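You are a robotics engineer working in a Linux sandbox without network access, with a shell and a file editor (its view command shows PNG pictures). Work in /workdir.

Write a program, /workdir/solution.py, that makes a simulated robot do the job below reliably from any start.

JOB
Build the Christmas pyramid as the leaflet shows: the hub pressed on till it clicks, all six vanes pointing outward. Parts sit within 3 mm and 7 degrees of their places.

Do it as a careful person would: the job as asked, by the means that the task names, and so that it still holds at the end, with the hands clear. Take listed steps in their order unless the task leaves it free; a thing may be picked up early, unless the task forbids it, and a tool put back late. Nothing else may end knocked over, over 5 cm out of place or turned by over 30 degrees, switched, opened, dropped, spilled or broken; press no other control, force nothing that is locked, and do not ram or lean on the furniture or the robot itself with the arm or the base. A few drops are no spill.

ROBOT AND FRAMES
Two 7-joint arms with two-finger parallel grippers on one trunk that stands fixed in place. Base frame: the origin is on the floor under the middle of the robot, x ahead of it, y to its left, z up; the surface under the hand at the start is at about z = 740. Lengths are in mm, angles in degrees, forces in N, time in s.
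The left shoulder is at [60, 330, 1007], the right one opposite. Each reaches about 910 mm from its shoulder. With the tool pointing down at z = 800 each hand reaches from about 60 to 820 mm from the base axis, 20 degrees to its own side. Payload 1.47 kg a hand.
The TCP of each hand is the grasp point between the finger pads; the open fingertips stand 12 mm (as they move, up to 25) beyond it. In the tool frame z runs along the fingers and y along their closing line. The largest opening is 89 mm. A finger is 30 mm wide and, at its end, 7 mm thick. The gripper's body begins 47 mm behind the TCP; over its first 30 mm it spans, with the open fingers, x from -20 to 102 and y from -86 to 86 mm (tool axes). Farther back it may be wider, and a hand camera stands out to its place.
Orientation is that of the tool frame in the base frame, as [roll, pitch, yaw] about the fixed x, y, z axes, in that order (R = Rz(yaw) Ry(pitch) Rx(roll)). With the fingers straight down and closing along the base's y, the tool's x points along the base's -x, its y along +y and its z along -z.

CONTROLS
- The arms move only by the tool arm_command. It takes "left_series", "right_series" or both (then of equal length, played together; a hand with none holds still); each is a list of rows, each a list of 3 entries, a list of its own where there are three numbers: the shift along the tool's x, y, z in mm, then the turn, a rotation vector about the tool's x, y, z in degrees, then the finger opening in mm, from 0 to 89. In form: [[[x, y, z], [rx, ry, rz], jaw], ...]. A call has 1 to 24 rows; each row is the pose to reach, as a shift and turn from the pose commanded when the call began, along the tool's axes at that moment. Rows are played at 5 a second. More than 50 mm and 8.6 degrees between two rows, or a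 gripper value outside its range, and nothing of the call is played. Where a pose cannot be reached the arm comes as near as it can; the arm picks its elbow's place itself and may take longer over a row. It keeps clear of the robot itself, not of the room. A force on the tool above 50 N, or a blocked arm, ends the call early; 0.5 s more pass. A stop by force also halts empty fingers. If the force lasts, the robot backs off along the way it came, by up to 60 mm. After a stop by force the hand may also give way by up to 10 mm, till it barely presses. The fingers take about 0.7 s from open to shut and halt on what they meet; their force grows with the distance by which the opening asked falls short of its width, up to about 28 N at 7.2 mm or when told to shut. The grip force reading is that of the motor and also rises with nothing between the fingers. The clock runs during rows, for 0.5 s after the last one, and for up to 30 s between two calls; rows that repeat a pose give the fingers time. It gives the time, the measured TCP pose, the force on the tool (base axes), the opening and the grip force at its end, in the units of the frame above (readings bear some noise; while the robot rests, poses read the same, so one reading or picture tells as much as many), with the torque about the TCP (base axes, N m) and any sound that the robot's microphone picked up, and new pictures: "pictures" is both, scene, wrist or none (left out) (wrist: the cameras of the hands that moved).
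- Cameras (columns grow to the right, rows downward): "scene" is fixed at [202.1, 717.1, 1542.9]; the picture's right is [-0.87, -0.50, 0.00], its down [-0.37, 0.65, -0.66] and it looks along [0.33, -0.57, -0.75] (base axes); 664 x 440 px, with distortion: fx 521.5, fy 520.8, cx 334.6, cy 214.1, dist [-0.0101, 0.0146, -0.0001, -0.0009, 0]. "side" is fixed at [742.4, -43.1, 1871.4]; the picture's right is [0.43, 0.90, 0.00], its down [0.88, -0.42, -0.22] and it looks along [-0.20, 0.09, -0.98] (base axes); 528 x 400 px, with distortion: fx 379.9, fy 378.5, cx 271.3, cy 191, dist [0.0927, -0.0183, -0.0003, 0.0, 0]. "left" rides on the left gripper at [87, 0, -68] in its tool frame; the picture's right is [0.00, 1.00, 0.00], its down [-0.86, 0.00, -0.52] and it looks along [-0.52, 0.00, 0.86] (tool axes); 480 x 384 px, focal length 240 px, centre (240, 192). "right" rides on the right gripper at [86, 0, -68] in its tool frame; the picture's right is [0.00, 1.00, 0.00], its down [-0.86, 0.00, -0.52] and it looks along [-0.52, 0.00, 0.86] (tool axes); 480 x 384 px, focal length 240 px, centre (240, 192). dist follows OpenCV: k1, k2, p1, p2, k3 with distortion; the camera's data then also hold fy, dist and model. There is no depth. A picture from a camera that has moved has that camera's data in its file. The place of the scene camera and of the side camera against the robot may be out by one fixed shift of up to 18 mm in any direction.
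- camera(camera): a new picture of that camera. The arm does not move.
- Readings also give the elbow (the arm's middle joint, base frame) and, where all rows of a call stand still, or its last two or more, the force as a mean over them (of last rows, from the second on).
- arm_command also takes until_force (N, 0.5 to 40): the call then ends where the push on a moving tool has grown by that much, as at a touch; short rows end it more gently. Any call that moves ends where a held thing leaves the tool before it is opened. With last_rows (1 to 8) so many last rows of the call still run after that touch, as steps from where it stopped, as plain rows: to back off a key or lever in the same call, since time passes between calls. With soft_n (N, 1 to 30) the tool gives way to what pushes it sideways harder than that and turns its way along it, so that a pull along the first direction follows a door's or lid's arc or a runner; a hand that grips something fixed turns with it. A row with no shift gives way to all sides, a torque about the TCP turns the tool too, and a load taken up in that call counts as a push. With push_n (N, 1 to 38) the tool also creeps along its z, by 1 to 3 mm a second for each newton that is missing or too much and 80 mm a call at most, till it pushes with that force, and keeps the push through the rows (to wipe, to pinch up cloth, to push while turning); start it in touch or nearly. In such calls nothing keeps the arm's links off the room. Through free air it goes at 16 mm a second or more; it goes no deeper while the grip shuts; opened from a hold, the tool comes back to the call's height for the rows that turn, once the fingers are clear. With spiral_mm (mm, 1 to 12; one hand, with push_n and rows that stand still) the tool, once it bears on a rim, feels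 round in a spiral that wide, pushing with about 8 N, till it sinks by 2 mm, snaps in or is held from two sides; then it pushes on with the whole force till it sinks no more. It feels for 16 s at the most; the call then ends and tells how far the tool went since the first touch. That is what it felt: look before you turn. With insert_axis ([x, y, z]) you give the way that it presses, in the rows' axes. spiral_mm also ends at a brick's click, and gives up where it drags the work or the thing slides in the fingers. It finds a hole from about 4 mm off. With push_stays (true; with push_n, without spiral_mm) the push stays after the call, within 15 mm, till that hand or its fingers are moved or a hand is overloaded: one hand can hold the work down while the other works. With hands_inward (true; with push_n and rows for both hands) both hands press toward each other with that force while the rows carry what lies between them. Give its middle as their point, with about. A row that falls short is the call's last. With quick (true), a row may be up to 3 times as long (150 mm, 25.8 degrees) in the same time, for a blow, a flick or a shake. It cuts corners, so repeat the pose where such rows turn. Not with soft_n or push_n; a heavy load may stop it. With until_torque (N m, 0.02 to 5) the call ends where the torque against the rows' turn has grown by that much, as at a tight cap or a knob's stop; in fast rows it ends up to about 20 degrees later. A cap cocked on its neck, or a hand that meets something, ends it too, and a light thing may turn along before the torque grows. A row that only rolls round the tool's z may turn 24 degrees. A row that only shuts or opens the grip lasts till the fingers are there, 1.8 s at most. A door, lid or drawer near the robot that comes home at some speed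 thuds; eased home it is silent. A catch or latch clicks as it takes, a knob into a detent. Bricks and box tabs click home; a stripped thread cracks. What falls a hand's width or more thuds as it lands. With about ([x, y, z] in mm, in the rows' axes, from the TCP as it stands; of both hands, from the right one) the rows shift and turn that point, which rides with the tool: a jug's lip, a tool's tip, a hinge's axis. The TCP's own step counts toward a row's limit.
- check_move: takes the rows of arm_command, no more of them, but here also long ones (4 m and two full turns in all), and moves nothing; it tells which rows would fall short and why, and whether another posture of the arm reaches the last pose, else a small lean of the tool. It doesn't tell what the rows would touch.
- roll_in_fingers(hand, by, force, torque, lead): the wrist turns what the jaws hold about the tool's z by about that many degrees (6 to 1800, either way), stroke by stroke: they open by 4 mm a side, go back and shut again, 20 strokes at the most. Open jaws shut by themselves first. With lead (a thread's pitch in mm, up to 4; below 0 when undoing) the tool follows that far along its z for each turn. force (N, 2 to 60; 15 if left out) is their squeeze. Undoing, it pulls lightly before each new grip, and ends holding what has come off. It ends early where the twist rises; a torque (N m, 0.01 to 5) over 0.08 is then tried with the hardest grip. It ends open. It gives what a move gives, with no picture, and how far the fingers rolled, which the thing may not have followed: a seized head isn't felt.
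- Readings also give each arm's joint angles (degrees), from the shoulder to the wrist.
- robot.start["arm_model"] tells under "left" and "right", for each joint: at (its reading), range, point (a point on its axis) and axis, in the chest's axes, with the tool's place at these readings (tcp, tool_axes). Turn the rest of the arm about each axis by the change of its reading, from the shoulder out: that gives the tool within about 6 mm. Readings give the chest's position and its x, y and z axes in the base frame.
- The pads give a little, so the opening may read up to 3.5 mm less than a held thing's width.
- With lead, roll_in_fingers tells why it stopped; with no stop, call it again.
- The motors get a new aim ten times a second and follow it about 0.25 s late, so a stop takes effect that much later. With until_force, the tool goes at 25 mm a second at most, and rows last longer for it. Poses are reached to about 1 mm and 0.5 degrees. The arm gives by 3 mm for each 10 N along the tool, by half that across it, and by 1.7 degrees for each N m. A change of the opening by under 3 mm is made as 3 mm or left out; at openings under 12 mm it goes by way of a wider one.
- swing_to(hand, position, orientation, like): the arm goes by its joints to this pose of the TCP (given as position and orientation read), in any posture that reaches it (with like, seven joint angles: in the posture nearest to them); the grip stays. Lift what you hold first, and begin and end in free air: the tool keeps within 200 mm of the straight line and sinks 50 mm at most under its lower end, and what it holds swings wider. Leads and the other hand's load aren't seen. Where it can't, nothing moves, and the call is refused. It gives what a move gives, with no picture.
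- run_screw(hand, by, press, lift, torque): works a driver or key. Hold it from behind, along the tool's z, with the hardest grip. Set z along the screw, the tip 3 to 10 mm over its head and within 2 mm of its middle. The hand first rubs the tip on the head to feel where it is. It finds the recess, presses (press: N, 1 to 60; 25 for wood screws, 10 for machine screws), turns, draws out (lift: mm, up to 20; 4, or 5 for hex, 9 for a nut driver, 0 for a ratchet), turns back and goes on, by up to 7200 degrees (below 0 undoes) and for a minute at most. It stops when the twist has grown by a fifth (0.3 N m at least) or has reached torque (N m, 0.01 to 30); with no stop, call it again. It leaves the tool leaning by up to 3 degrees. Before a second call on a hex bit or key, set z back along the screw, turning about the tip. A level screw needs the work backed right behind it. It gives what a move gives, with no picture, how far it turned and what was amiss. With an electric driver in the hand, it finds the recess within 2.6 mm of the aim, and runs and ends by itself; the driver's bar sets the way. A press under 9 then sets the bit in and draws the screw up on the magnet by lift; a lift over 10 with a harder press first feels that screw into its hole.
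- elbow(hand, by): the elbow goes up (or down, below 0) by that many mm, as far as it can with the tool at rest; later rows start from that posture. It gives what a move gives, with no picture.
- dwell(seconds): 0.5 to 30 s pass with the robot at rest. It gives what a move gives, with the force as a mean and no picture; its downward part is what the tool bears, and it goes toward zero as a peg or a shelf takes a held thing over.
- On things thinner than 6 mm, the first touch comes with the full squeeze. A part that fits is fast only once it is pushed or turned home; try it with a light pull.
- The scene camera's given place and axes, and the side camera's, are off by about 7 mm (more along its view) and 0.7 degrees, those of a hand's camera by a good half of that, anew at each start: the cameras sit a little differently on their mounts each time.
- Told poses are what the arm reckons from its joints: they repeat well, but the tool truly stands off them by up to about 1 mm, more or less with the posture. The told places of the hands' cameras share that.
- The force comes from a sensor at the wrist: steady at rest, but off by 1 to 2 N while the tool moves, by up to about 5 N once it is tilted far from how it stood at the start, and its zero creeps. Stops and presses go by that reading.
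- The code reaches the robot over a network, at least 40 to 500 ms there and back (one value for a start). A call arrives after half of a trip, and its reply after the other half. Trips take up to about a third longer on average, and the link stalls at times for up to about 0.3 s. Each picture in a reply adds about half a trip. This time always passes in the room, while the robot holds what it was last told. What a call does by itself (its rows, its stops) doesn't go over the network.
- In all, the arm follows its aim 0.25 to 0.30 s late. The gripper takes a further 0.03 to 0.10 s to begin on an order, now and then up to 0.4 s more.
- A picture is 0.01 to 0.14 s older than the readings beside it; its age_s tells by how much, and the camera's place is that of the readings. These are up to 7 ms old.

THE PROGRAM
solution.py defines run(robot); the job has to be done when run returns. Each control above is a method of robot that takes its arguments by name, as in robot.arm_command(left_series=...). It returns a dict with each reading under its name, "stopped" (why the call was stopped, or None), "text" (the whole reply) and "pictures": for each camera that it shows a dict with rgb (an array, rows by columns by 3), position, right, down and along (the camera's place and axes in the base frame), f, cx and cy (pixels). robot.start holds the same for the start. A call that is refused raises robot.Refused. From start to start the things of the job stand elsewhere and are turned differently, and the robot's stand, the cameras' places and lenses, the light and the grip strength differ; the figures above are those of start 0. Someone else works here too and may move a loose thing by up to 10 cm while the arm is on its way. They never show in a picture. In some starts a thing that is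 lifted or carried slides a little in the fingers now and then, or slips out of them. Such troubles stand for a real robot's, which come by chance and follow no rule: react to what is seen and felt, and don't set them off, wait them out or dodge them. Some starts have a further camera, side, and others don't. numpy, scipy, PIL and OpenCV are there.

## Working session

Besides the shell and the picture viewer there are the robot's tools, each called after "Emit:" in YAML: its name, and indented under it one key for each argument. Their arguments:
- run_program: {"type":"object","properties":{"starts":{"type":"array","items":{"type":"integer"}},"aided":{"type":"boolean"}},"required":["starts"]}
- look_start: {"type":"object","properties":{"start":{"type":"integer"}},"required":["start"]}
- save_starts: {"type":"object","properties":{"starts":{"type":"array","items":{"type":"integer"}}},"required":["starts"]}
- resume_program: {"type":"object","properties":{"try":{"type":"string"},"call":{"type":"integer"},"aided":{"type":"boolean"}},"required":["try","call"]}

Start 0 reads:
t: 0.0
left_position: [461.6, 215.1, 1064.4]
left_orientation: [180.0, 0.0, -180.0]
left_force: [0.0, 0.0, 0.0]
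left_moment: [0.0, 0.0, 0.0]
left_width: 88.7
left_grasp_force: 0.0
left_joint angles: [67.5, -17.7, -44.2, 113.3, -12.4, 79.7, -153.1]
left_elbow: [74.0, 393.0, 1298.2]
right_position: [374.9, -113.0, 1070.2]
right_orientation: [180.0, 0.0, 180.0]
right_force: [0.0, 0.0, 0.0]
right_moment: [0.0, 0.0, 0.0]
right_width: 88.7
right_grasp_force: 0.0
right_joint angles: [47.8, -19.1, -11.0, 118.9, -3.7, 80.0, -142.0]
right_elbow: [36.0, -371.9, 1301.1]
chest position: [-0.1, -0.1, 1007.1]
chest axes: [[1.0, -0.0002, 0.0], [0.0002, 1.0, 0.0], [0.0, 0.0, 1.0]]
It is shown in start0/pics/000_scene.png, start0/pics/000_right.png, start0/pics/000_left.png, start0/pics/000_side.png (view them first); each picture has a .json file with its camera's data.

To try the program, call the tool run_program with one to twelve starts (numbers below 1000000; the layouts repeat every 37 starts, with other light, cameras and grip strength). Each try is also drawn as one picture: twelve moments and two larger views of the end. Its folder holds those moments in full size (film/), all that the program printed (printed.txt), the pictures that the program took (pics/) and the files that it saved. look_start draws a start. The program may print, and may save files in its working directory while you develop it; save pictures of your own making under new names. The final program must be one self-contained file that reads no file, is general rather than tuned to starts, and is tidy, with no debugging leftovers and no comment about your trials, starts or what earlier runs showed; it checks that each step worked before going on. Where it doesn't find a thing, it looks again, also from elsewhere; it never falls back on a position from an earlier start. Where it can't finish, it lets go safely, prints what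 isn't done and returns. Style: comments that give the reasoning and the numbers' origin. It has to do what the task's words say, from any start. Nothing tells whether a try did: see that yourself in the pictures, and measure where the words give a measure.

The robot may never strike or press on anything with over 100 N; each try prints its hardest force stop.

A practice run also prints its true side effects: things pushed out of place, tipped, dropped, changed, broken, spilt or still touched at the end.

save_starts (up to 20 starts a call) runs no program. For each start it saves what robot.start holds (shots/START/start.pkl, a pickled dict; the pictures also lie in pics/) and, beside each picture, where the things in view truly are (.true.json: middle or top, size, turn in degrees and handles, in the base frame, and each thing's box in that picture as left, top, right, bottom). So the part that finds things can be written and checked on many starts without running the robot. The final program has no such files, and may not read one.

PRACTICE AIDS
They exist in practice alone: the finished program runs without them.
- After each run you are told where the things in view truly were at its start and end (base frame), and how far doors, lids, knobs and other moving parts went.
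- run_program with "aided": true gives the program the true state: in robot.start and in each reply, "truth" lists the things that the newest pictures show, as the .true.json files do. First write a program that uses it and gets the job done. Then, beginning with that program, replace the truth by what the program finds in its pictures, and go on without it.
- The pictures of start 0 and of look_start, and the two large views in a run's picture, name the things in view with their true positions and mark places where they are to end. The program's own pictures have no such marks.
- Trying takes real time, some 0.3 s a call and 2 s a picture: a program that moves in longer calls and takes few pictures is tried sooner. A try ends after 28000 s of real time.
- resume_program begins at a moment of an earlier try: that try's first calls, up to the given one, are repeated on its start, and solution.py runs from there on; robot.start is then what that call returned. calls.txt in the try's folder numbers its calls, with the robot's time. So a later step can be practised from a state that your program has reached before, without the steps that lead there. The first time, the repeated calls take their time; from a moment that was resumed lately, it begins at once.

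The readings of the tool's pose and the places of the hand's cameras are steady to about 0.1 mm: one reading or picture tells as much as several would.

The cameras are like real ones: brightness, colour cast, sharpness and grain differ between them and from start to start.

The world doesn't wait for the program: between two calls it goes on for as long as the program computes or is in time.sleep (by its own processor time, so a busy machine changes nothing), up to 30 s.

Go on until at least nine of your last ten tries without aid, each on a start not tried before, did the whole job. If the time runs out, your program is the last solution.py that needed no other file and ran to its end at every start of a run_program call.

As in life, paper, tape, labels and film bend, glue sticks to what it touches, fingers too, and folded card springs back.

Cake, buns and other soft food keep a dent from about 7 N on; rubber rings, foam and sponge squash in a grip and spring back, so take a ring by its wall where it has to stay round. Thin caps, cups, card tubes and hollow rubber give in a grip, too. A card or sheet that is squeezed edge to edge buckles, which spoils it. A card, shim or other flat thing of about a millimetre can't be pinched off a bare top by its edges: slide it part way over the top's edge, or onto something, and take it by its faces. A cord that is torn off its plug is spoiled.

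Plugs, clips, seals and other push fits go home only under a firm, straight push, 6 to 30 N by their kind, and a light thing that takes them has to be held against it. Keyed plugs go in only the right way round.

```bash
cd /workdir; ls -laR . | head -50; cat start0/pics/*.json; nproc; free -g; python3 -V
```

```text
.:
total 16
drwxr-xr-x  4 agent agent 4096 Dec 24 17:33 .
drwxr-xr-x 22 root  root  4096 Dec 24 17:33 ..
drwxr-xr-x  2 agent agent 4096 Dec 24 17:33 pics
drwxr-xr-x  3 agent agent 4096 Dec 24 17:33 start0

./pics:
total 8
drwxr-xr-x 2 agent agent 4096 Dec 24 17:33 .
drwxr-xr-x 4 agent agent 4096 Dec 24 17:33 ..

./start0:
total 12
drwxr-xr-x 3 agent agent 4096 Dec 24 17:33 .
drwxr-xr-x 4 agent agent 4096 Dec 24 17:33 ..
drwxr-xr-x 2 agent agent 4096 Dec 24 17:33 pics

./start0/pics:
total 1340
drwxr-xr-x 2 agent agent   4096 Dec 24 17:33 .
drwxr-xr-x 3 agent agent   4096 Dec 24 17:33 ..
-rw-r--r-- 1 agent agent    195 Jan  1  1970 000_left.json
-rw-r--r-- 1 agent agent 261643 Jan  1  1970 000_left.png
-rw-r--r-- 1 agent agent    191 Jan  1  1970 000_right.json
-rw-r--r-- 1 agent agent 296537 Jan  1  1970 000_right.png
-rw-r--r-- 1 agent agent    276 Jan  1  1970 000_scene.json
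-rw-r--r-- 1 agent agent 446802 Jan  1  1970 000_scene.png
-rw-r--r-- 1 agent agent    268 Jan  1  1970 000_side.json
-rw-r--r-- 1 agent agent 334932 Jan  1  1970 000_side.png
{"position": [375.5, 214.4, 1132.4], "right": [0.0014, 1.0, -0.0008], "down": [0.8557, -0.0007, 0.5175], "along": [0.5175, -0.0014, -0.8557], "f": 239.9, "cx": 240.0, "cy": 192.0, "age_s": 0.108}{"position": [287.5, -112.8, 1137.8], "right": [0.0005, 1.0, -0.0016], "down": [0.856, 0.0004, 0.517], "along": [0.517, -0.0016, -0.856], "f": 239.9, "cx": 240.0, "cy": 192.0, "age_s": 0.103}{"position": [202.1, 717.1, 1542.9], "right": [-0.8685, -0.4956, 0.0], "down": [-0.3734, 0.6545, -0.6574], "along": [0.3258, -0.571, -0.7535], "f": 521.5, "cx": 334.6, "cy": 214.1, "fy": 520.8, "dist": [-0.0101, 0.0146, -0.0001, -0.0009, 0], "model": "radial", "age_s": 0.111}{"position": [742.4, -43.1, 1871.4], "right": [0.4275, 0.904, 0.0], "down": [0.8821, -0.4171, -0.2187], "along": [-0.1977, 0.0935, -0.9758], "f": 379.9, "cx": 271.3, "cy": 191.0, "fy": 378.5, "dist": [0.0927, -0.0183, -0.0003, 0.0, 0], "model": "radial", "age_s": 0.1}2
               total        used        free      shared  buff/cache   available
Mem:               3           0           3           0           0           3
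Swap:              0           0           0
Python 3.13.15
```

View /workdir/start0/pics/000_scene.png

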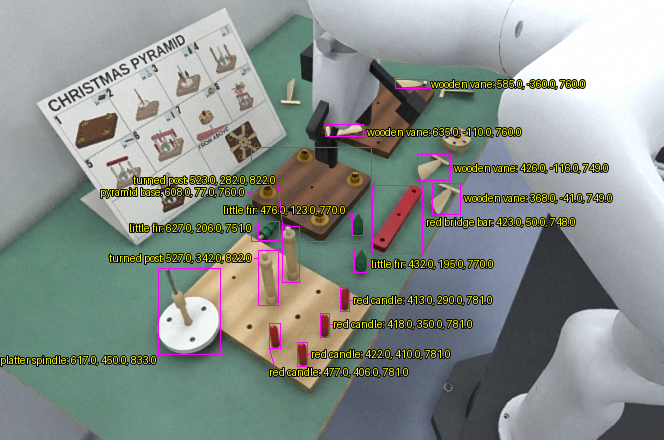

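View /workdir/start0/pics/000_right.png

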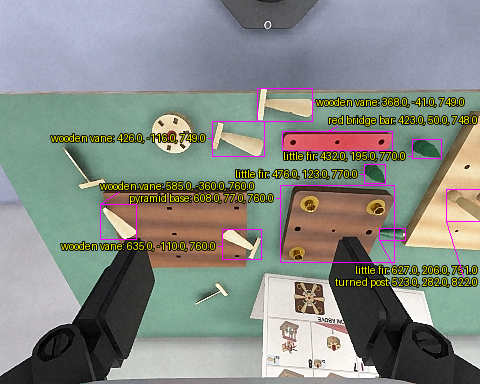

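View /workdir/start0/pics/000_left.png

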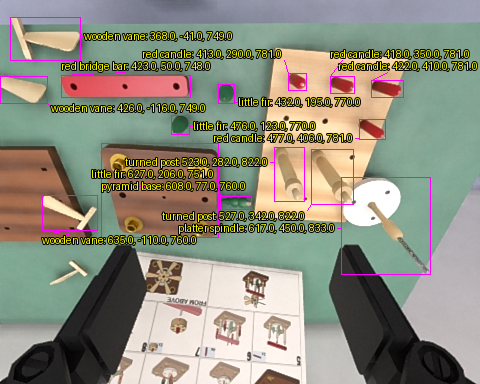

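View /workdir/start0/pics/000_side.png

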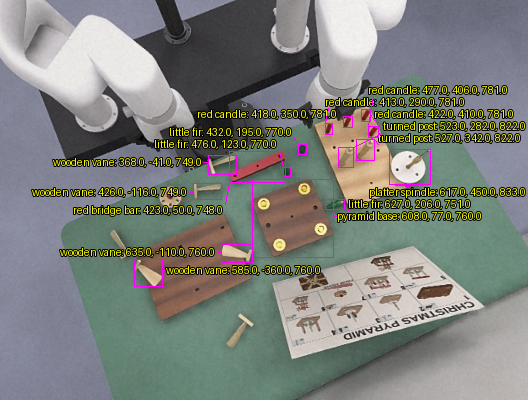

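Emit:
save_starts:
  starts: [0,1,2,3,4,5,6,7,8,9,10,11,12,13,14,15,16,17,18,19]

```text
shots/0: start.pkl, pics/000_scene.true.json, pics/000_right.true.json, pics/000_left.true.json, pics/000_side.true.json
shots/1: start.pkl, pics/000_scene.true.json, pics/000_right.true.json, pics/000_left.true.json, pics/000_side.true.json
shots/2: start.pkl, pics/000_scene.true.json, pics/000_right.true.json, pics/000_left.true.json, pics/000_side.true.json
shots/3: start.pkl, pics/000_scene.true.json, pics/000_right.true.json, pics/000_left.true.json, pics/000_side.true.json
shots/4: start.pkl, pics/000_scene.true.json, pics/000_right.true.json, pics/000_left.true.json, pics/000_side.true.json
shots/5: start.pkl, pics/000_scene.true.json, pics/000_right.true.json, pics/000_left.true.json, pics/000_side.true.json
shots/6: start.pkl, pics/000_scene.true.json, pics/000_right.true.json, pics/000_left.true.json, pics/000_side.true.json
shots/7: start.pkl, pics/000_scene.true.json, pics/000_right.true.json, pics/000_left.true.json, pics/000_side.true.json
shots/8: start.pkl, pics/000_scene.true.json, pics/000_right.true.json, pics/000_left.true.json, pics/000_side.true.json
shots/9: start.pkl, pics/000_scene.true.json, pics/000_right.true.json, pics/000_left.true.json, pics/000_side.true.json
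shots/10: start.pkl, pics/000_scene.true.json, pics/000_right.true.json, pics/000_left.true.json, pics/000_side.true.json
shots/11: start.pkl, pics/000_scene.true.json, pics/000_right.true.json, pics/000_left.true.json, pics/000_side.true.json
shots/12: start.pkl, pics/000_scene.true.json, pics/000_right.true.json, pics/000_left.true.json, pics/000_side.true.json
shots/13: start.pkl, pics/000_scene.true.json, pics/000_right.true.json, pics/000_left.true.json, pics/000_side.true.json
shots/14: start.pkl, pics/000_scene.true.json, pics/000_right.true.json, pics/000_left.true.json, pics/000_side.true.json
shots/15: start.pkl, pics/000_scene.true.json, pics/000_right.true.json, pics/000_left.true.json, pics/000_side.true.json
shots/16: start.pkl, pics/000_scene.true.json, pics/000_right.true.json, pics/000_left.true.json, pics/000_side.true.json
shots/17: start.pkl, pics/000_scene.true.json, pics/000_right.true.json, pics/000_left.true.json, pics/000_side.true.json
shots/18: start.pkl, pics/000_scene.true.json, pics/000_right.true.json, pics/000_left.true.json, pics/000_side.true.json
shots/19: start.pkl, pics/000_scene.true.json, pics/000_right.true.json, pics/000_left.true.json, pics/000_side.true.json
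```

```bash
cd /workdir; ls -R shots/0; cat shots/0/pics/000_side.true.json; python3 -c "
import pickle
s=pickle.load(open('shots/0/start.pkl','rb'))
for k,v in s.items():
    if k=='pictures':
        for c,p in v.items(): print(c,{a:(b if a!='rgb' else b.shape) for a,b in p.items()})
    else: print(k,repr(v))
"; pip list 2>/dev/null
```

```text
shots/0:
pics
start.pkl

shots/0/pics:
000_left.json
000_left.png
000_left.true.json
000_right.json
000_right.png
000_right.true.json
000_scene.json
000_scene.png
000_scene.true.json
000_side.json
000_side.png
000_side.true.json
{"time_s": 0.0, "things": [{"name": "pyramid base", "centre": [608.0, 77.0, 760.0], "size": [190.0, 180.0, 40.0], "yaw": -94.0, "tilt": 0, "foot_top_z": [740.0, 780.0], "box": [252, 179, 333, 257]}, {"name": "platter spindle", "centre": [617.0, 450.0, 833.0], "size": [96.0, 96.0, 186.0], "yaw": -9.0, "tilt": 0, "foot_top_z": [740.0, 926.0], "box": [389, 149, 430, 184]}, {"name": "little fir", "centre": [476.0, 123.0, 770.0], "size": [23.0, 23.0, 60.0], "yaw": 63.0, "tilt": 0, "foot_top_z": [740.0, 800.0], "box": [283, 167, 290, 176]}, {"name": "little fir", "centre": [627.0, 206.0, 751.0], "size": [23.0, 23.0, 60.0], "yaw": 178.0, "tilt": 94, "foot_top_z": [733.0, 768.0], "box": [325, 199, 344, 209]}, {"name": "little fir", "centre": [432.0, 195.0, 770.0], "size": [23.0, 23.0, 60.0], "yaw": -3.0, "tilt": 0, "foot_top_z": [740.0, 800.0], "box": [298, 144, 306, 154]}, {"name": "turned post", "centre": [527.0, 342.0, 822.0], "size": [21.0, 21.0, 154.0], "yaw": -94.0, "tilt": 0, "foot_top_z": [745.0, 899.0], "box": [356, 139, 374, 160]}, {"name": "turned post", "centre": [523.0, 282.0, 822.0], "size": [21.0, 21.0, 154.0], "yaw": -94.0, "tilt": 0, "foot_top_z": [745.0, 899.0], "box": [338, 147, 353, 167]},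 {"name": "red bridge bar", "centre": [423.0, 50.0, 748.0], "size": [180.0, 28.0, 16.0], "yaw": -90.0, "tilt": 0, "foot_top_z": [740.0, 756.0], "box": [229, 151, 285, 182]}, {"name": "red candle", "centre": [422.0, 410.0, 781.0], "size": [14.0, 14.0, 72.0], "yaw": -94.0, "tilt": 0, "foot_top_z": [745.0, 817.0], "box": [361, 109, 370, 121]}, {"name": "red candle", "centre": [418.0, 350.0, 781.0], "size": [14.0, 14.0, 72.0], "yaw": -94.0, "tilt": 0, "foot_top_z": [745.0, 817.0], "box": [343, 116, 352, 127]}, {"name": "red candle", "centre": [413.0, 290.0, 781.0], "size": [14.0, 14.0, 72.0], "yaw": -94.0, "tilt": 0, "foot_top_z": [745.0, 817.0], "box": [325, 123, 332, 134]}, {"name": "red candle", "centre": [477.0, 406.0, 781.0], "size": [14.0, 14.0, 72.0], "yaw": -94.0, "tilt": 0, "foot_top_z": [745.0, 817.0], "box": [368, 126, 378, 137]}, {"name": "wooden vane", "centre": [426.0, -116.0, 749.0], "size": [82.0, 29.0, 48.0], "yaw": 72.0, "tilt": 86, "foot_top_z": [729.0, 770.0], "box": [193, 183, 221, 199]}, {"name": "wooden vane", "centre": [368.0, -41.0, 749.0], "size": [82.0, 29.0, 48.0], "yaw": 84.0, "tilt": 86, "foot_top_z": [729.0, 770.0], "box": [208, 155, 236, 174]}, {"name": "wooden vane", "centre": [635.0, -110.0, 760.0], "size": [82.0, 29.0, 48.0], "yaw": -129.0, "tilt": 42, "foot_top_z": [732.0, 788.0], "box": [221, 244, 252, 262]}, {"name": "wooden vane", "centre": [585.0, -360.0, 760.0], "size": [82.0, 29.0, 48.0], "yaw": 28.0, "tilt": 42, "foot_top_z": [732.0, 788.0], "box": [134, 259, 162, 286]}]}stopped None
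text 't: 0.0\nleft_position: [461.6, 215.1, 1064.4]\nleft_orientation: [180.0, 0.0, -180.0]\nleft_force: [0.0, 0.0, 0.0]\nleft_moment: [0.0, 0.0, 0.0]\nleft_width: 88.7\nleft_grasp_force: 0.0\nleft_joint angles: [67.5, -17.7, -44.2, 113.3, -12.4, 79.7, -153.1]\nleft_elbow: [74.0, 393.0, 1298.2]\nright_position: [374.9, -113.0, 1070.2]\nright_orientation: [180.0, 0.0, 180.0]\nright_force: [0.0, 0.0, 0.0]\nright_moment: [0.0, 0.0, 0.0]\nright_width: 88.7\nright_grasp_force: 0.0\nright_joint angles: [47.8, -19.1, -11.0, 118.9, -3.7, 80.0, -142.0]\nright_elbow: [36.0, -371.9, 1301.1]\nchest position: [-0.1, -0.1, 1007.1]\nchest axes: [[1.0, -0.0002, 0.0], [0.0002, 1.0, 0.0], [0.0, 0.0, 1.0]]'
t 0.0
left_position [461.6, 215.1, 1064.4]
left_orientation [180.0, 0.0, -180.0]
left_force [0.0, 0.0, 0.0]
left_moment [0.0, 0.0, 0.0]
left_width 88.7
left_grasp_force 0.0
left_joint angles [67.5, -17.7, -44.2, 113.3, -12.4, 79.7, -153.1]
left_elbow [74.0, 393.0, 1298.2]
right_position [374.9, -113.0, 1070.2]
right_orientation [180.0, 0.0, 180.0]
right_force [0.0, 0.0, 0.0]
right_moment [0.0, 0.0, 0.0]
right_width 88.7
right_grasp_force 0.0
right_joint angles [47.8, -19.1, -11.0, 118.9, -3.7, 80.0, -142.0]
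right_elbow [36.0, -371.9, 1301.1]
chest position [-0.1, -0.1, 1007.1]
chest axes [[1.0, -0.0002, 0.0], [0.0002, 1.0, 0.0], [0.0, 0.0, 1.0]]
scene {'position': array([ 202.1,  717.1, 1542.9]), 'right': array([-0.8685, -0.4956,  0.    ]), 'down': array([-0.3734,  0.6545, -0.6574]), 'along': array([ 0.3258, -0.571 , -0.7535]), 'f': 521.5, 'cx': 334.6, 'cy': 214.1, 'fy': 520.8, 'dist': array([-0.0101,  0.0146, -0.0001, -0.0009,  0.    ]), 'model': 'radial', 'age_s': 0.111, 'rgb': (440, 664, 3)}
right {'position': array([ 287.5, -112.8, 1137.8]), 'right': array([ 5.0e-04,  1.0e+00, -1.6e-03]), 'down': array([8.56e-01, 4.00e-04, 5.17e-01]), 'along': array([ 0.517 , -0.0016, -0.856 ]), 'f': 239.9, 'cx': 240.0, 'cy': 192.0, 'age_s': 0.103, 'rgb': (384, 480, 3)}
left {'position': array([ 375.5,  214.4, 1132.4]), 'right': array([ 1.4e-03,  1.0e+00, -8.0e-04]), 'down': array([ 8.557e-01, -7.000e-04,  5.175e-01]), 'along': array([ 0.5175, -0.0014, -0.8557]), 'f': 239.9, 'cx': 240.0, 'cy': 192.0, 'age_s': 0.108, 'rgb': (384, 480, 3)}
side {'position': array([ 742.4,  -43.1, 1871.4]), 'right': array([0.4275, 0.904 , 0.    ]), 'down': array([ 0.8821, -0.4171, -0.2187]), 'along': array([-0.1977,  0.0935, -0.9758]), 'f': 379.9, 'cx': 271.3, 'cy': 191.0, 'fy': 378.5, 'dist': array([ 0.0927, -0.0183, -0.0003,  0.    ,  0.    ]), 'model': 'radial', 'age_s': 0.1, 'rgb': (400, 528, 3)}
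arm_model {'left': {'at': [67.49, -17.66, -44.21, 113.34, -12.43, 79.75, -153.13], 'range': [[-175.0, 175.0], [-116.0, 118.0], [-175.0, 175.0], [-3.0, 181.0], [-175.0, 175.0], [-95.0, 178.0], [-175.0, 175.0]], 'point': [[60.0, 330.0, 0.0], [60.0, 330.0, 0.0], [26.0, 412.1, 279.2], [73.5, 393.0, 290.6], [393.6, 249.3, 304.2], [393.6, 249.3, 304.2], [461.4, 215.0, 207.2]], 'axis': [[0.0, 0.0, -1.0], [0.9238, 0.3829, 0.0], [0.1162, -0.2803, -0.9529], [0.4077, 0.8883, -0.2116], [-0.8776, 0.4452, 0.1779], [0.4524, 0.8918, 0.0002], [-0.0002, -0.0002, 1.0]], 'slides': [False, False, False, False, False, False, False], 'tcp': [461.5, 215.0, 57.4], 'tool_axes': [[-1.0, 0.0005, -0.0002], [0.0005, 1.0, 0.0002], [0.0002, 0.0002, -1.0]]}, 'right': {'at': [47.81, -19.11, -11.03, 118.87, -3.65, 79.96, -142.0], 'range': [[-175.0, 175.0], [-116.0, 118.0], [-175.0, 175.0], [-3.0, 181.0], [-175.0, 175.0], [-95.0, 178.0], [-175.0, 175.0]], 'point': [[60.0, -330.0, 0.0], [60.0, -330.0, 0.0], [-4.4, -401.1, 276.9], [35.7, -371.7, 293.7], [315.1, -159.6, 310.0], [315.1, -159.6, 310.0], [375.0, -112.9, 212.9]], 'axis': [[0.0, 0.0, 1.0], [-0.7409, 0.6716, 0.0], [-0.2198, -0.2425, 0.9449], [-0.6058, 0.7932, 0.0626], [0.7758, 0.6063, -0.1749], [-0.6158, 0.7879, -0.0001], [-0.0004, -0.0004, -1.0]], 'slides': [False, False, False, False, False, False, False], 'tcp': [374.9, -112.9, 63.1], 'tool_axes': [[-1.0, -0.0002, 0.0004], [-0.0002, 1.0, -0.0004], [-0.0004, -0.0004, -1.0]]}}
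```

View /workdir/v/a.png

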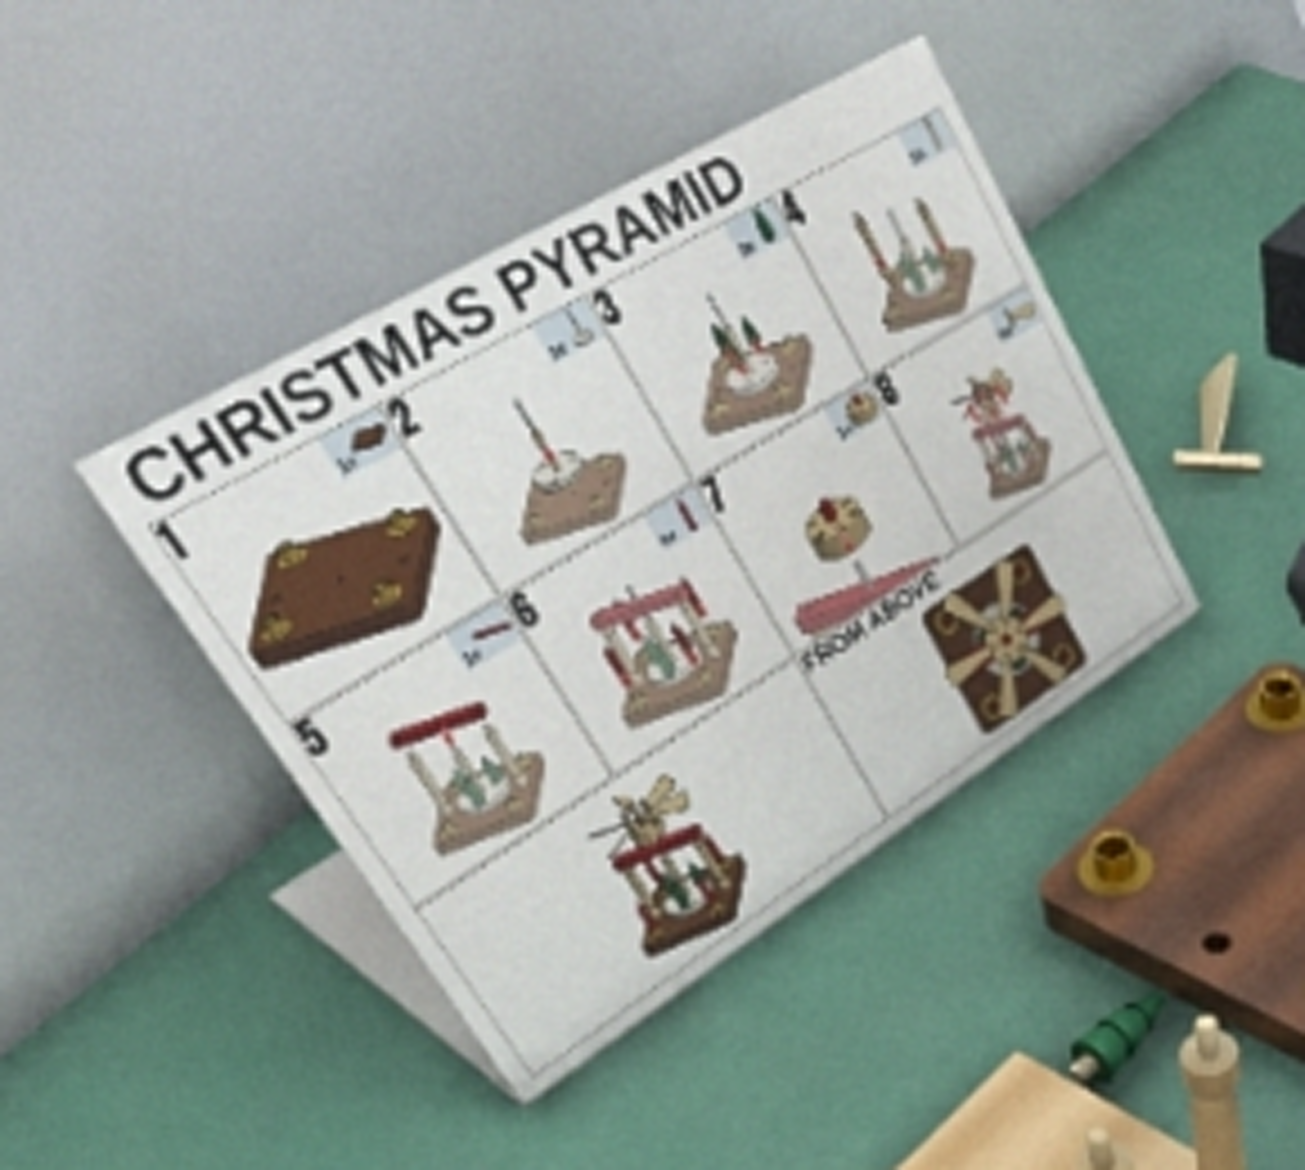

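View /workdir/v/b.png

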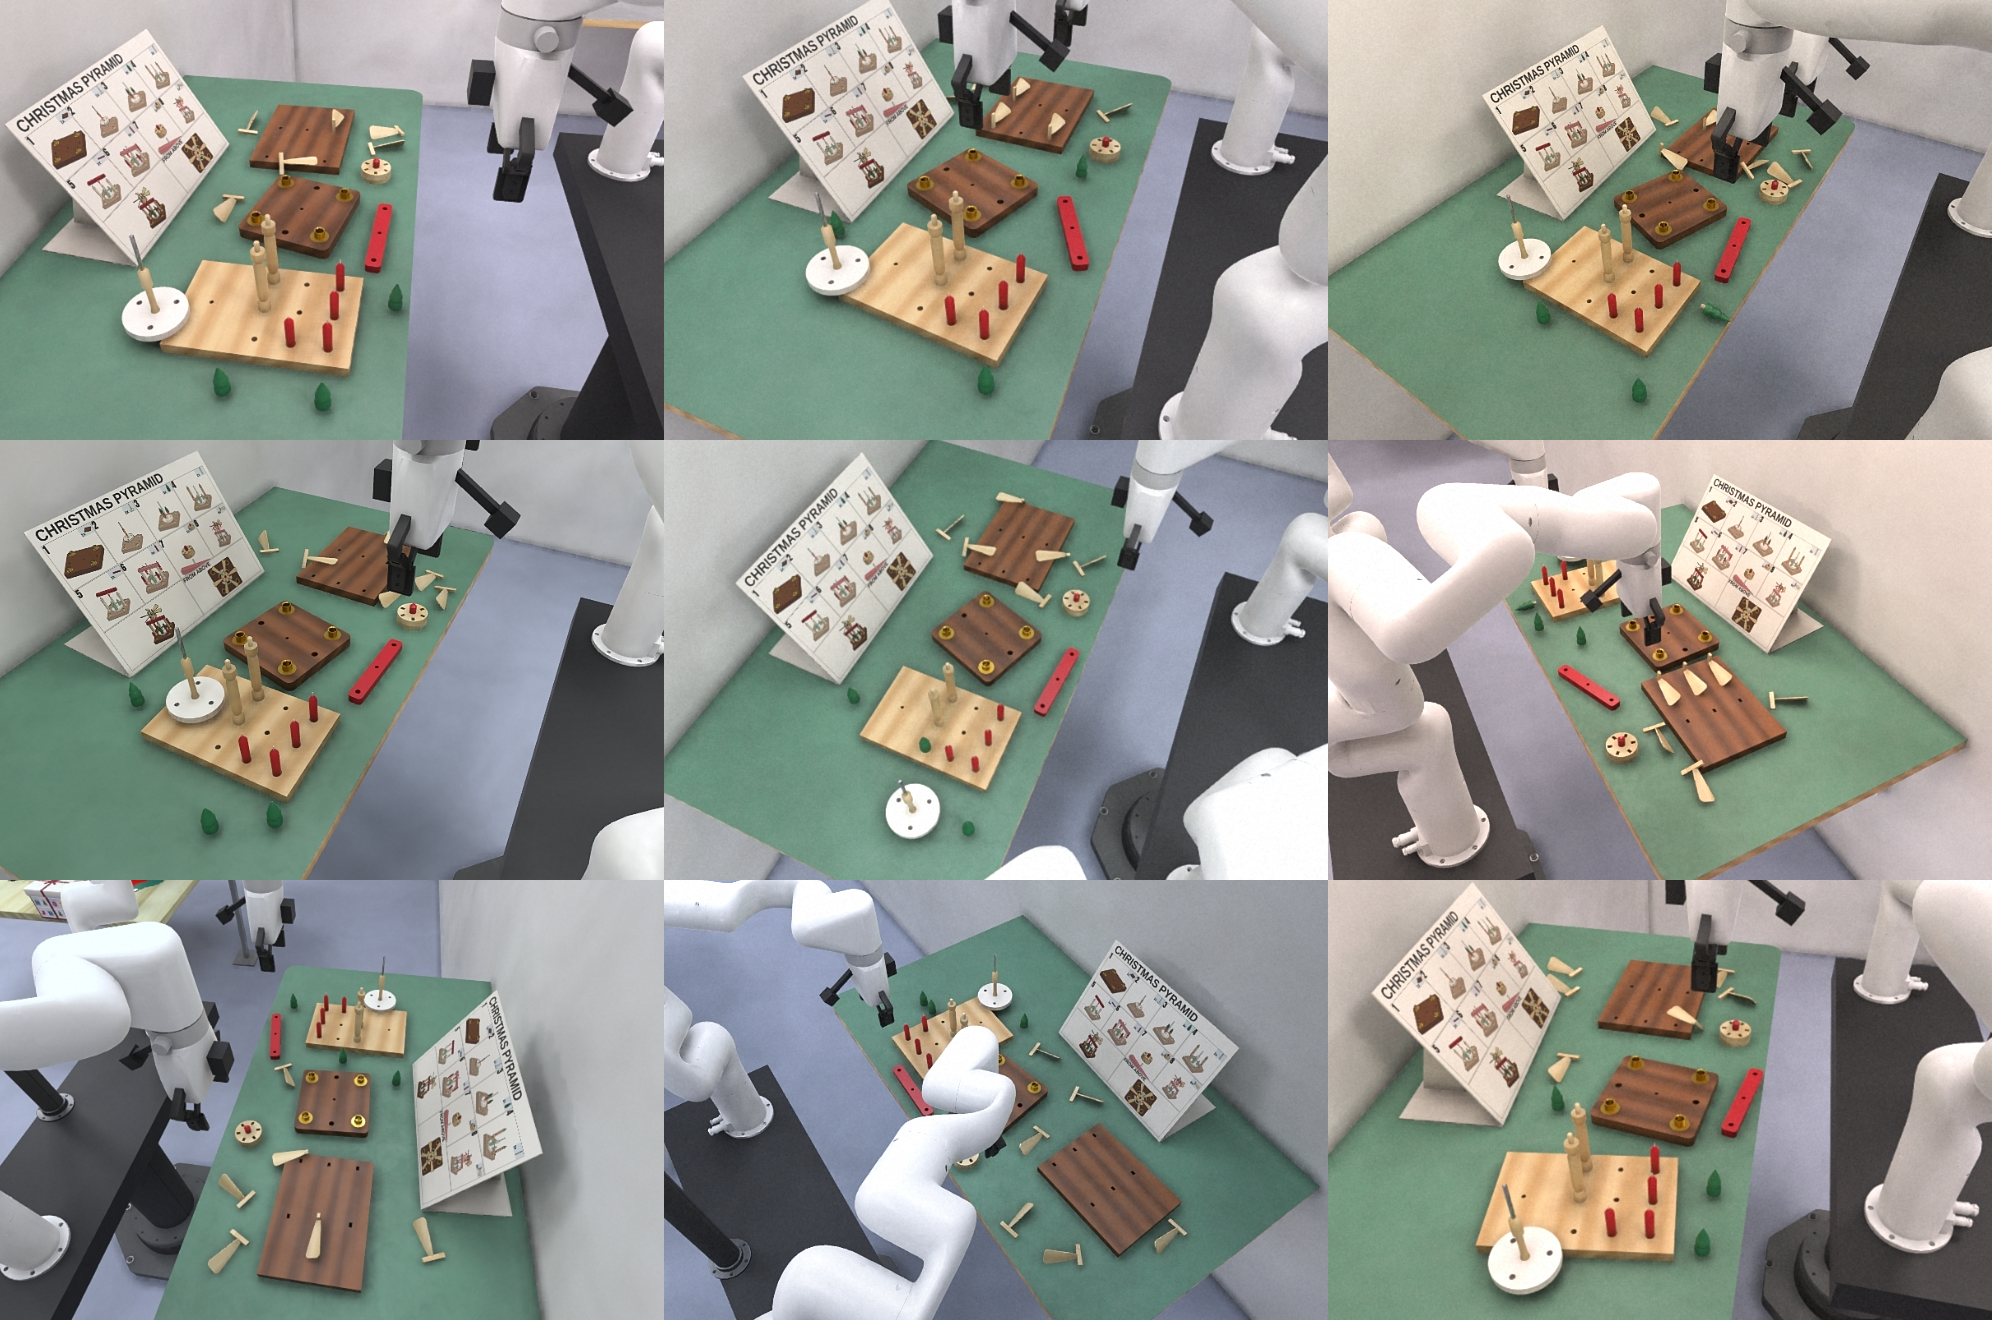

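Emit:
save_starts:
  starts: [20,21,22,23,24,25,26,27,28,29,30,31,32,33,34,35,36]

```text
shots/20: start.pkl, pics/000_scene.true.json, pics/000_right.true.json, pics/000_left.true.json, pics/000_side.true.json
shots/21: start.pkl, pics/000_scene.true.json, pics/000_right.true.json, pics/000_left.true.json, pics/000_side.true.json
shots/22: start.pkl, pics/000_scene.true.json, pics/000_right.true.json, pics/000_left.true.json, pics/000_side.true.json
shots/23: start.pkl, pics/000_scene.true.json, pics/000_right.true.json, pics/000_left.true.json, pics/000_side.true.json
shots/24: start.pkl, pics/000_scene.true.json, pics/000_right.true.json, pics/000_left.true.json, pics/000_side.true.json
shots/25: start.pkl, pics/000_scene.true.json, pics/000_right.true.json, pics/000_left.true.json, pics/000_side.true.json
shots/26: start.pkl, pics/000_scene.true.json, pics/000_right.true.json, pics/000_left.true.json, pics/000_side.true.json
shots/27: start.pkl, pics/000_scene.true.json, pics/000_right.true.json, pics/000_left.true.json, pics/000_side.true.json
shots/28: start.pkl, pics/000_scene.true.json, pics/000_right.true.json, pics/000_left.true.json, pics/000_side.true.json
shots/29: start.pkl, pics/000_scene.true.json, pics/000_right.true.json, pics/000_left.true.json, pics/000_side.true.json
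shots/30: start.pkl, pics/000_scene.true.json, pics/000_right.true.json, pics/000_left.true.json, pics/000_side.true.json
shots/31: start.pkl, pics/000_scene.true.json, pics/000_right.true.json, pics/000_left.true.json, pics/000_side.true.json
shots/32: start.pkl, pics/000_scene.true.json, pics/000_right.true.json, pics/000_left.true.json, pics/000_side.true.json
shots/33: start.pkl, pics/000_scene.true.json, pics/000_right.true.json, pics/000_left.true.json, pics/000_side.true.json
shots/34: start.pkl, pics/000_scene.true.json, pics/000_right.true.json, pics/000_left.true.json, pics/000_side.true.json
shots/35: start.pkl, pics/000_scene.true.json, pics/000_right.true.json, pics/000_left.true.json, pics/000_side.true.json
shots/36: start.pkl, pics/000_scene.true.json, pics/000_right.true.json, pics/000_left.true.json, pics/000_side.true.json
```

```bash
cd /workdir; cat > tr.py <<'E'
import json,glob,sys
def truth(i):
    seen={}
    for f in glob.glob(f'shots/{i}/pics/*.true.json'):
        for t in json.load(open(f))['things']:
            seen[(t['name'],tuple(t['centre']))]=t
    return [seen[k] for k in sorted(seen)]
if __name__=='__main__':
    import collections
    by=collections.defaultdict(list)
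    for i in range(37):
        for t in truth(i): by[t['name']].append((i,t))
    for n,l in by.items():
        print(n,len(l),set(tuple(t['size']) for i,t in l), set(k for i,t in l for k in t))
        if n in('red candle','turned post'): l=l[:8]
        print('; '.join(f"{i}:{int(t['centre'][0])},{int(t['centre'][1])},{int(t['centre'][2])} y{int(t['yaw'])} t{t['tilt']}" for i,t in l))
E
python3 tr.py
```

```text
little fir 111 {(23.0, 23.0, 60.0)} {'size', 'foot_top_z', 'name', 'box', 'tilt', 'centre', 'yaw'}
0:432,195,770 y-3 t0; 0:476,123,770 y63 t0; 0:627,206,751 y178 t94; 1:522,164,770 y-160 t0; 1:606,352,770 y153 t0; 1:746,352,770 y-63 t0; 2:347,374,770 y-14 t0; 2:357,-134,770 y-145 t0; 2:710,190,770 y-10 t0; 3:423,215,751 y-108 t94; 3:448,414,770 y149 t0; 3:671,387,770 y0 t0; 4:471,325,770 y-147 t0; 4:546,376,770 y-33 t0; 4:811,241,770 y-77 t0; 5:477,379,770 y152 t0; 5:623,270,780 y-90 t0; 5:816,230,770 y-2 t0; 6:383,260,751 y-85 t94; 6:385,154,770 y178 t0; 6:458,54,770 y22 t0; 7:422,470,770 y168 t0; 7:605,261,770 y-75 t0; 7:755,202,770 y-31 t0; 8:619,420,770 y90 t0; 8:623,378,770 y121 t0; 8:809,191,770 y-124 t0; 9:352,346,770 y-116 t0; 9:352,454,770 y-156 t0; 9:654,212,770 y-59 t0; 10:357,142,770 y-138 t0; 10:408,417,770 y95 t0; 10:719,164,770 y-123 t0; 11:279,299,751 y-95 t94; 11:307,379,770 y-14 t0; 11:396,185,770 y3 t0; 12:589,247,770 y91 t0; 12:610,502,770 y36 t0; 12:705,68,770 y-91 t0; 13:336,67,770 y-13 t0; 13:466,33,770 y-52 t0; 13:569,21,770 y-137 t0; 14:522,193,770 y-124 t0; 14:696,36,770 y-138 t0; 14:735,217,770 y36 t0; 15:439,146,770 y100 t0; 15:552,179,770 y80 t0; 15:768,207,770 y121 t0; 16:520,54,751 y-177 t94; 16:553,394,770 y114 t0; 16:688,79,770 y-86 t0; 17:642,364,770 y114 t0; 17:702,336,770 y15 t0; 17:785,63,770 y15 t0; 18:443,175,770 y146 t0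; 18:445,431,770 y-35 t0; 18:577,452,770 y102 t0; 19:514,41,770 y25 t0; 19:546,355,770 y58 t0; 19:767,153,770 y-153 t0; 20:358,473,770 y38 t0; 20:580,184,770 y-79 t0; 20:660,275,770 y62 t0; 21:383,318,770 y121 t0; 21:493,421,770 y15 t0; 21:572,402,770 y-90 t0; 22:224,-66,770 y-60 t0; 22:271,209,770 y22 t0; 22:394,351,770 y9 t0; 23:392,120,770 y125 t0; 23:430,326,770 y-98 t0; 23:681,292,751 y175 t94; 24:455,33,770 y127 t0; 24:463,-20,770 y-96 t0; 24:689,217,770 y72 t0; 25:263,114,770 y11 t0; 25:288,207,751 y-88 t94; 25:629,-52,770 y123 t0; 26:373,48,770 y167 t0; 26:417,360,751 y8 t94; 26:470,50,770 y6 t0; 27:332,74,770 y31 t0; 27:356,350,770 y-58 t0; 27:633,-72,770 y-26 t0; 28:585,87,770 y-58 t0; 28:642,35,770 y109 t0; 28:828,-16,770 y-24 t0; 29:330,200,770 y-122 t0; 29:475,406,751 y-33 t94; 29:729,85,770 y-124 t0; 30:405,292,770 y-31 t0; 30:433,94,770 y141 t0; 30:552,417,770 y177 t0; 31:422,193,751 y86 t94; 31:558,364,770 y157 t0; 31:605,355,770 y152 t0; 32:495,140,770 y118 t0; 32:651,164,770 y-141 t0; 32:729,207,770 y79 t0; 33:362,140,770 y80 t0; 33:445,80,770 y-174 t0; 33:631,364,770 y93 t0; 34:440,233,770 y-141 t0; 34:541,359,770 y67 t0; 34:648,390,770 y45 t0; 35:394,382,770 y180 t0; 35:466,455,751 y7 t94; 35:587,450,770 y89 t0; 36:237,192,770 y153 t0; 36:389,286,770 y-74 t0; 36:572,332,770 y-140 t0
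platter spindle 37 {(96.0, 96.0, 186.0)} {'size', 'foot_top_z', 'name', 'box', 'tilt', 'centre', 'yaw'}
0:617,450,833 y-9 t0; 1:882,252,833 y71 t0; 2:644,280,833 y78 t0; 3:787,311,833 y58 t0; 4:707,204,838 y-89 t0; 5:582,393,833 y81 t0; 6:586,436,833 y56 t0; 7:687,509,833 y-122 t0; 8:794,314,833 y-156 t0; 9:583,531,833 y-68 t0; 10:595,427,833 y113 t0; 11:579,449,833 y-36 t0; 12:660,360,838 y-90 t0; 13:528,302,833 y-100 t0; 14:623,230,833 y176 t0; 15:749,376,833 y-150 t0; 16:670,369,833 y133 t0; 17:774,213,833 y117 t0; 18:772,274,833 y-171 t0; 19:669,228,838 y-87 t0; 20:559,324,838 y-88 t0; 21:714,176,833 y-80 t0; 22:546,166,838 y-92 t0; 23:571,362,833 y148 t0; 24:482,400,833 y-77 t0; 25:674,168,825 y-115 t24; 26:649,238,838 y-84 t0; 27:536,306,833 y-123 t0; 28:735,365,833 y135 t0; 29:657,344,833 y99 t0; 30:739,428,825 y49 t24; 31:794,255,833 y169 t0; 32:726,402,833 y-59 t0; 33:429,383,833 y-102 t0; 34:782,277,833 y-125 t0; 35:678,415,833 y158 t0; 36:530,150,838 y-87 t0
pyramid base 37 {(190.0, 180.0, 40.0)} {'size', 'foot_top_z', 'name', 'box', 'tilt', 'centre', 'yaw'}
0:608,77,760 y-94 t0; 1:716,-42,760 y-102 t0; 2:538,-6,760 y158 t0; 3:645,13,760 y-111 t0; 4:660,-16,760 y-13 t0; 5:627,-30,760 y-21 t0; 6:654,-28,760 y-86 t0; 7:602,112,760 y-86 t0; 8:622,41,760 y-79 t0; 9:485,157,760 y-7 t0; 10:560,43,760 y89 t0; 11:530,46,760 y-90 t0; 12:552,125,760 y3 t0; 13:565,-132,760 y-87 t0; 14:531,39,760 y-89 t0; 15:673,74,760 y-91 t0; 16:648,-58,760 y-86 t0; 17:639,-103,760 y-92 t0; 18:678,76,760 y109 t0; 19:669,-7,760 y-2 t0; 20:469,47,760 y-90 t0; 21:588,0,760 y-90 t0; 22:491,-101,760 y140 t0; 23:650,-80,760 y73 t0; 24:608,7,760 y-179 t0; 25:451,-70,760 y13 t0; 26:673,0,760 y175 t0; 27:497,-35,760 y-91 t0; 28:693,-92,760 y-2 t0; 29:584,59,760 y178 t0; 30:641,0,760 y-61 t0; 31:684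,-17,760 y-109 t0; 32:657,31,760 y-177 t0; 33:553,-64,760 y-84 t0; 34:691,-48,760 y65 t0; 35:626,36,760 y-82 t0; 36:461,-74,760 y88 t0
red bridge bar 37 {(180.0, 28.0, 16.0)} {'size', 'foot_top_z', 'name', 'box', 'tilt', 'centre', 'yaw'}
0:423,50,748 y-90 t0; 1:562,-3,748 y-93 t0; 2:328,32,748 y-64 t0; 3:469,50,748 y-79 t0; 4:471,-29,748 y87 t0; 5:438,13,748 y-95 t0; 6:413,-97,748 y-69 t0; 7:396,333,748 y102 t0; 8:440,166,748 y-91 t0; 9:330,128,748 y79 t0; 10:409,-4,748 y-107 t0; 11:329,10,748 y80 t0; 12:418,157,748 y-93 t0; 13:391,-65,748 y-87 t0; 14:328,98,748 y95 t0; 15:492,14,748 y-46 t0; 16:461,-3,748 y-83 t0; 17:442,-69,748 y-109 t0; 18:493,2,748 y-69 t0; 19:474,-96,748 y109 t0; 20:298,74,748 y-69 t0; 21:428,62,748 y65 t0; 22:311,-47,748 y-100 t0; 23:416,-42,748 y106 t0; 24:356,-45,748 y-97 t0; 25:286,-88,748 y96 t0; 26:440,-99,748 y-120 t0; 27:329,-75,748 y-87 t0; 28:520,-69,748 y-92 t0; 29:390,69,748 y67 t0; 30:434,-27,748 y-115 t0; 31:500,-7,748 y109 t0; 32:466,6,748 y-81 t0; 33:407,-45,748 y80 t0; 34:491,-69,748 y73 t0; 35:430,66,748 y77 t0; 36:244,-33,748 y-84 t0
red candle 148 {(14.0, 14.0, 72.0)} {'size', 'foot_top_z', 'name', 'box', 'tilt', 'centre', 'yaw'}
0:413,290,781 y-94 t0; 0:418,350,781 y-94 t0; 0:422,410,781 y-94 t0; 0:477,406,781 y-94 t0; 1:613,150,781 y-90 t0; 1:613,210,781 y-90 t0; 1:613,270,781 y-90 t0; 1:668,270,781 y-90 t0
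turned post 74 {(21.0, 21.0, 154.0)} {'size', 'foot_top_z', 'name', 'box', 'tilt', 'centre', 'yaw'}
0:523,282,822 y-94 t0; 0:527,342,822 y-94 t0; 1:723,150,822 y-90 t0; 1:723,210,822 y-90 t0; 2:478,176,822 y-95 t0; 2:483,236,822 y-95 t0; 3:623,200,822 y-90 t0; 3:623,260,822 y-90 t0
wooden vane 148 {(82.0, 29.0, 48.0)} {'size', 'foot_top_z', 'name', 'box', 'tilt', 'centre', 'yaw'}
0:368,-41,749 y84 t86; 0:426,-116,749 y72 t86; 0:585,-360,760 y28 t42; 0:635,-110,760 y-129 t42; 1:703,-387,768 y-90 t2; 1:758,-205,759 y-166 t36; 1:872,-44,749 y83 t86; 1:914,-381,749 y-91 t86; 2:347,-404,749 y-136 t86; 2:453,-257,768 y-90 t2; 2:583,-257,768 y-90 t2; 2:676,-417,749 y-171 t86; 3:460,-331,749 y123 t86; 3:478,-236,749 y-20 t86; 3:549,-233,750 y-102 t56; 3:737,-144,756 y173 t15; 4:439,-313,749 y96 t86; 4:541,-264,749 y75 t86; 4:744,-302,760 y-170 t42; 4:918,-332,749 y-45 t86; 5:479,-345,749 y-132 t86; 5:577,-321,760 y29 t42; 5:579,-192,749 y-10 t86; 5:753,-262,760 y-175 t42; 6:484,-308,749 y-97 t86; 6:553,-207,768 y-90 t2; 6:618,-207,768 y-90 t2; 6:683,-207,768 y-90 t2; 7:421,-152,749 y148 t86; 7:461,184,749 y-63 t86; 7:527,-59,759 y-157 t34; 7:840,-202,749 y112 t86; 8:467,-273,749 y13 t86; 8:492,-393,749 y149 t86; 8:799,-103,749 y-60 t86; 8:799,72,749 y-67 t86; 9:379,-215,749 y149 t86; 9:434,-298,749 y76 t86; 9:479,-97,760 y-33 t42; 9:690,100,749 y85 t86; 10:362,-281,749 y-58 t86; 10:477,-229,760 y-37 t42; 10:697,33,749 y104 t86; 10:814,-355,749 y-23 t86; 11:353,-340,749 y-54 t86; 11:428,-109,759 y36 t38; 11:605,192,749 y4 t86; 11:618,-95,749 y-30 t86; 12:553,-237,768 y-90 t2; 12:595,-19,749 y-46 t86; 12:711,-53,760 y-166 t42; 12:847,-178,749 y-103 t86; 13:450,-378,749 y-87 t86; 13:551,-518,760 y72 t42; 13:593,-295,760 y-121 t42; 13:699,-334,750 y84 t63; 14:384,71,749 y76 t86; 14:389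,-245,749 y165 t86; 14:678,-114,760 y151 t42; 14:690,-294,750 y61 t42; 15:475,-273,749 y-70 t86; 15:612,-116,760 y-117 t42; 15:800,-100,749 y-84 t86; 15:878,-292,749 y-162 t86; 16:485,-367,749 y162 t86; 16:581,-504,759 y110 t40; 16:635,-216,749 y-37 t86; 16:810,39,749 y89 t86; 17:557,-488,749 y-94 t86; 17:625,-353,768 y-86 t2; 17:690,-349,768 y-86 t2; 17:815,-453,749 y-107 t86; 18:525,-291,750 y-83 t95; 18:612,-74,749 y-7 t86; 18:783,-123,749 y-109 t86; 18:885,-247,749 y-44 t86; 19:529,-340,749 y-72 t86; 19:603,-257,768 y-90 t2; 19:727,-166,760 y-100 t90; 19:775,-410,760 y157 t42; 20:371,-334,749 y-62 t86; 20:468,-132,760 y-85 t42; 20:630,-118,749 y-68 t86; 20:662,-262,749 y10 t86; 21:399,-297,749 y-71 t86; 21:423,-75,749 y26 t86; 21:595,-407,760 y38 t42; 21:786,-216,749 y-104 t86; 22:266,-384,749 y-51 t86; 22:403,-437,768 y-90 t2; 22:533,-307,768 y-90 t2; 22:703,-366,749 y-29 t86; 23:460,-370,749 y-141 t86; 23:628,-505,760 y118 t42; 23:683,-228,749 y-6 t86; 23:802,-517,749 y-71 t86; 24:408,-112,749 y78 t86; 24:428,-482,749 y-104 t86; 24:614,-168,749 y-170 t86; 24:746,-421,749 y-166 t86; 25:342,-325,749 y1 t86; 25:351,-437,749 y-5 t86; 25:406,-239,749 y146 t86; 25:643,-552,761 y119 t90; 26:438,-235,749 y5 t86; 26:520,-38,749 y84 t86; 26:725,-187,749 y-91 t86; 26:774,-430,749 y-141 t86; 27:396,-407,749 y63 t86; 27:424,-200,760 y-148 t42; 27:518,-257,768 y-90 t2; 27:629,-453,749 y-110 t86; 28:494,-288,749 y163 t86; 28:644,-404,768 y-87 t2; 28:827,-149,749 y77 t86; 28:880,-299,749 y106 t86; 29:370,-197,749 y-126 t86; 29:405,-367,749 y-140 t86; 29:666,-143,749 y-32 t86; 29:799,-249,749 y46 t86; 30:447,-362,749 y-155 t86; 30:657,-438,750 y-13 t53; 30:745,-186,749 y96 t86; 30:810,-289,749 y124 t86; 31:469,-306,749 y-153 t86; 31:503,-439,749 y-48 t86; 31:668,-257,768 y-90 t2; 31:740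,-227,760 y-97 t42; 32:503,-309,749 y-57 t86; 32:556,-363,749 y88 t86; 32:603,-157,768 y-90 t2; 32:769,-223,760 y153 t42; 33:420,-324,749 y-162 t86; 33:533,-230,760 y-6 t42; 33:703,-116,749 y115 t86; 33:783,-258,749 y99 t86; 34:452,-319,749 y88 t86; 34:500,-434,749 y-109 t86; 34:733,-257,768 y-90 t2; 34:802,-233,749 y96 t86; 35:427,-245,749 y-92 t86; 35:504,-153,760 y16 t42; 35:593,-190,768 y-93 t2; 35:869,-209,749 y6 t86; 36:266,-463,749 y33 t86; 36:267,-383,749 y-145 t86; 36:362,-216,749 y169 t86; 36:544,-228,749 y-34 t86
```

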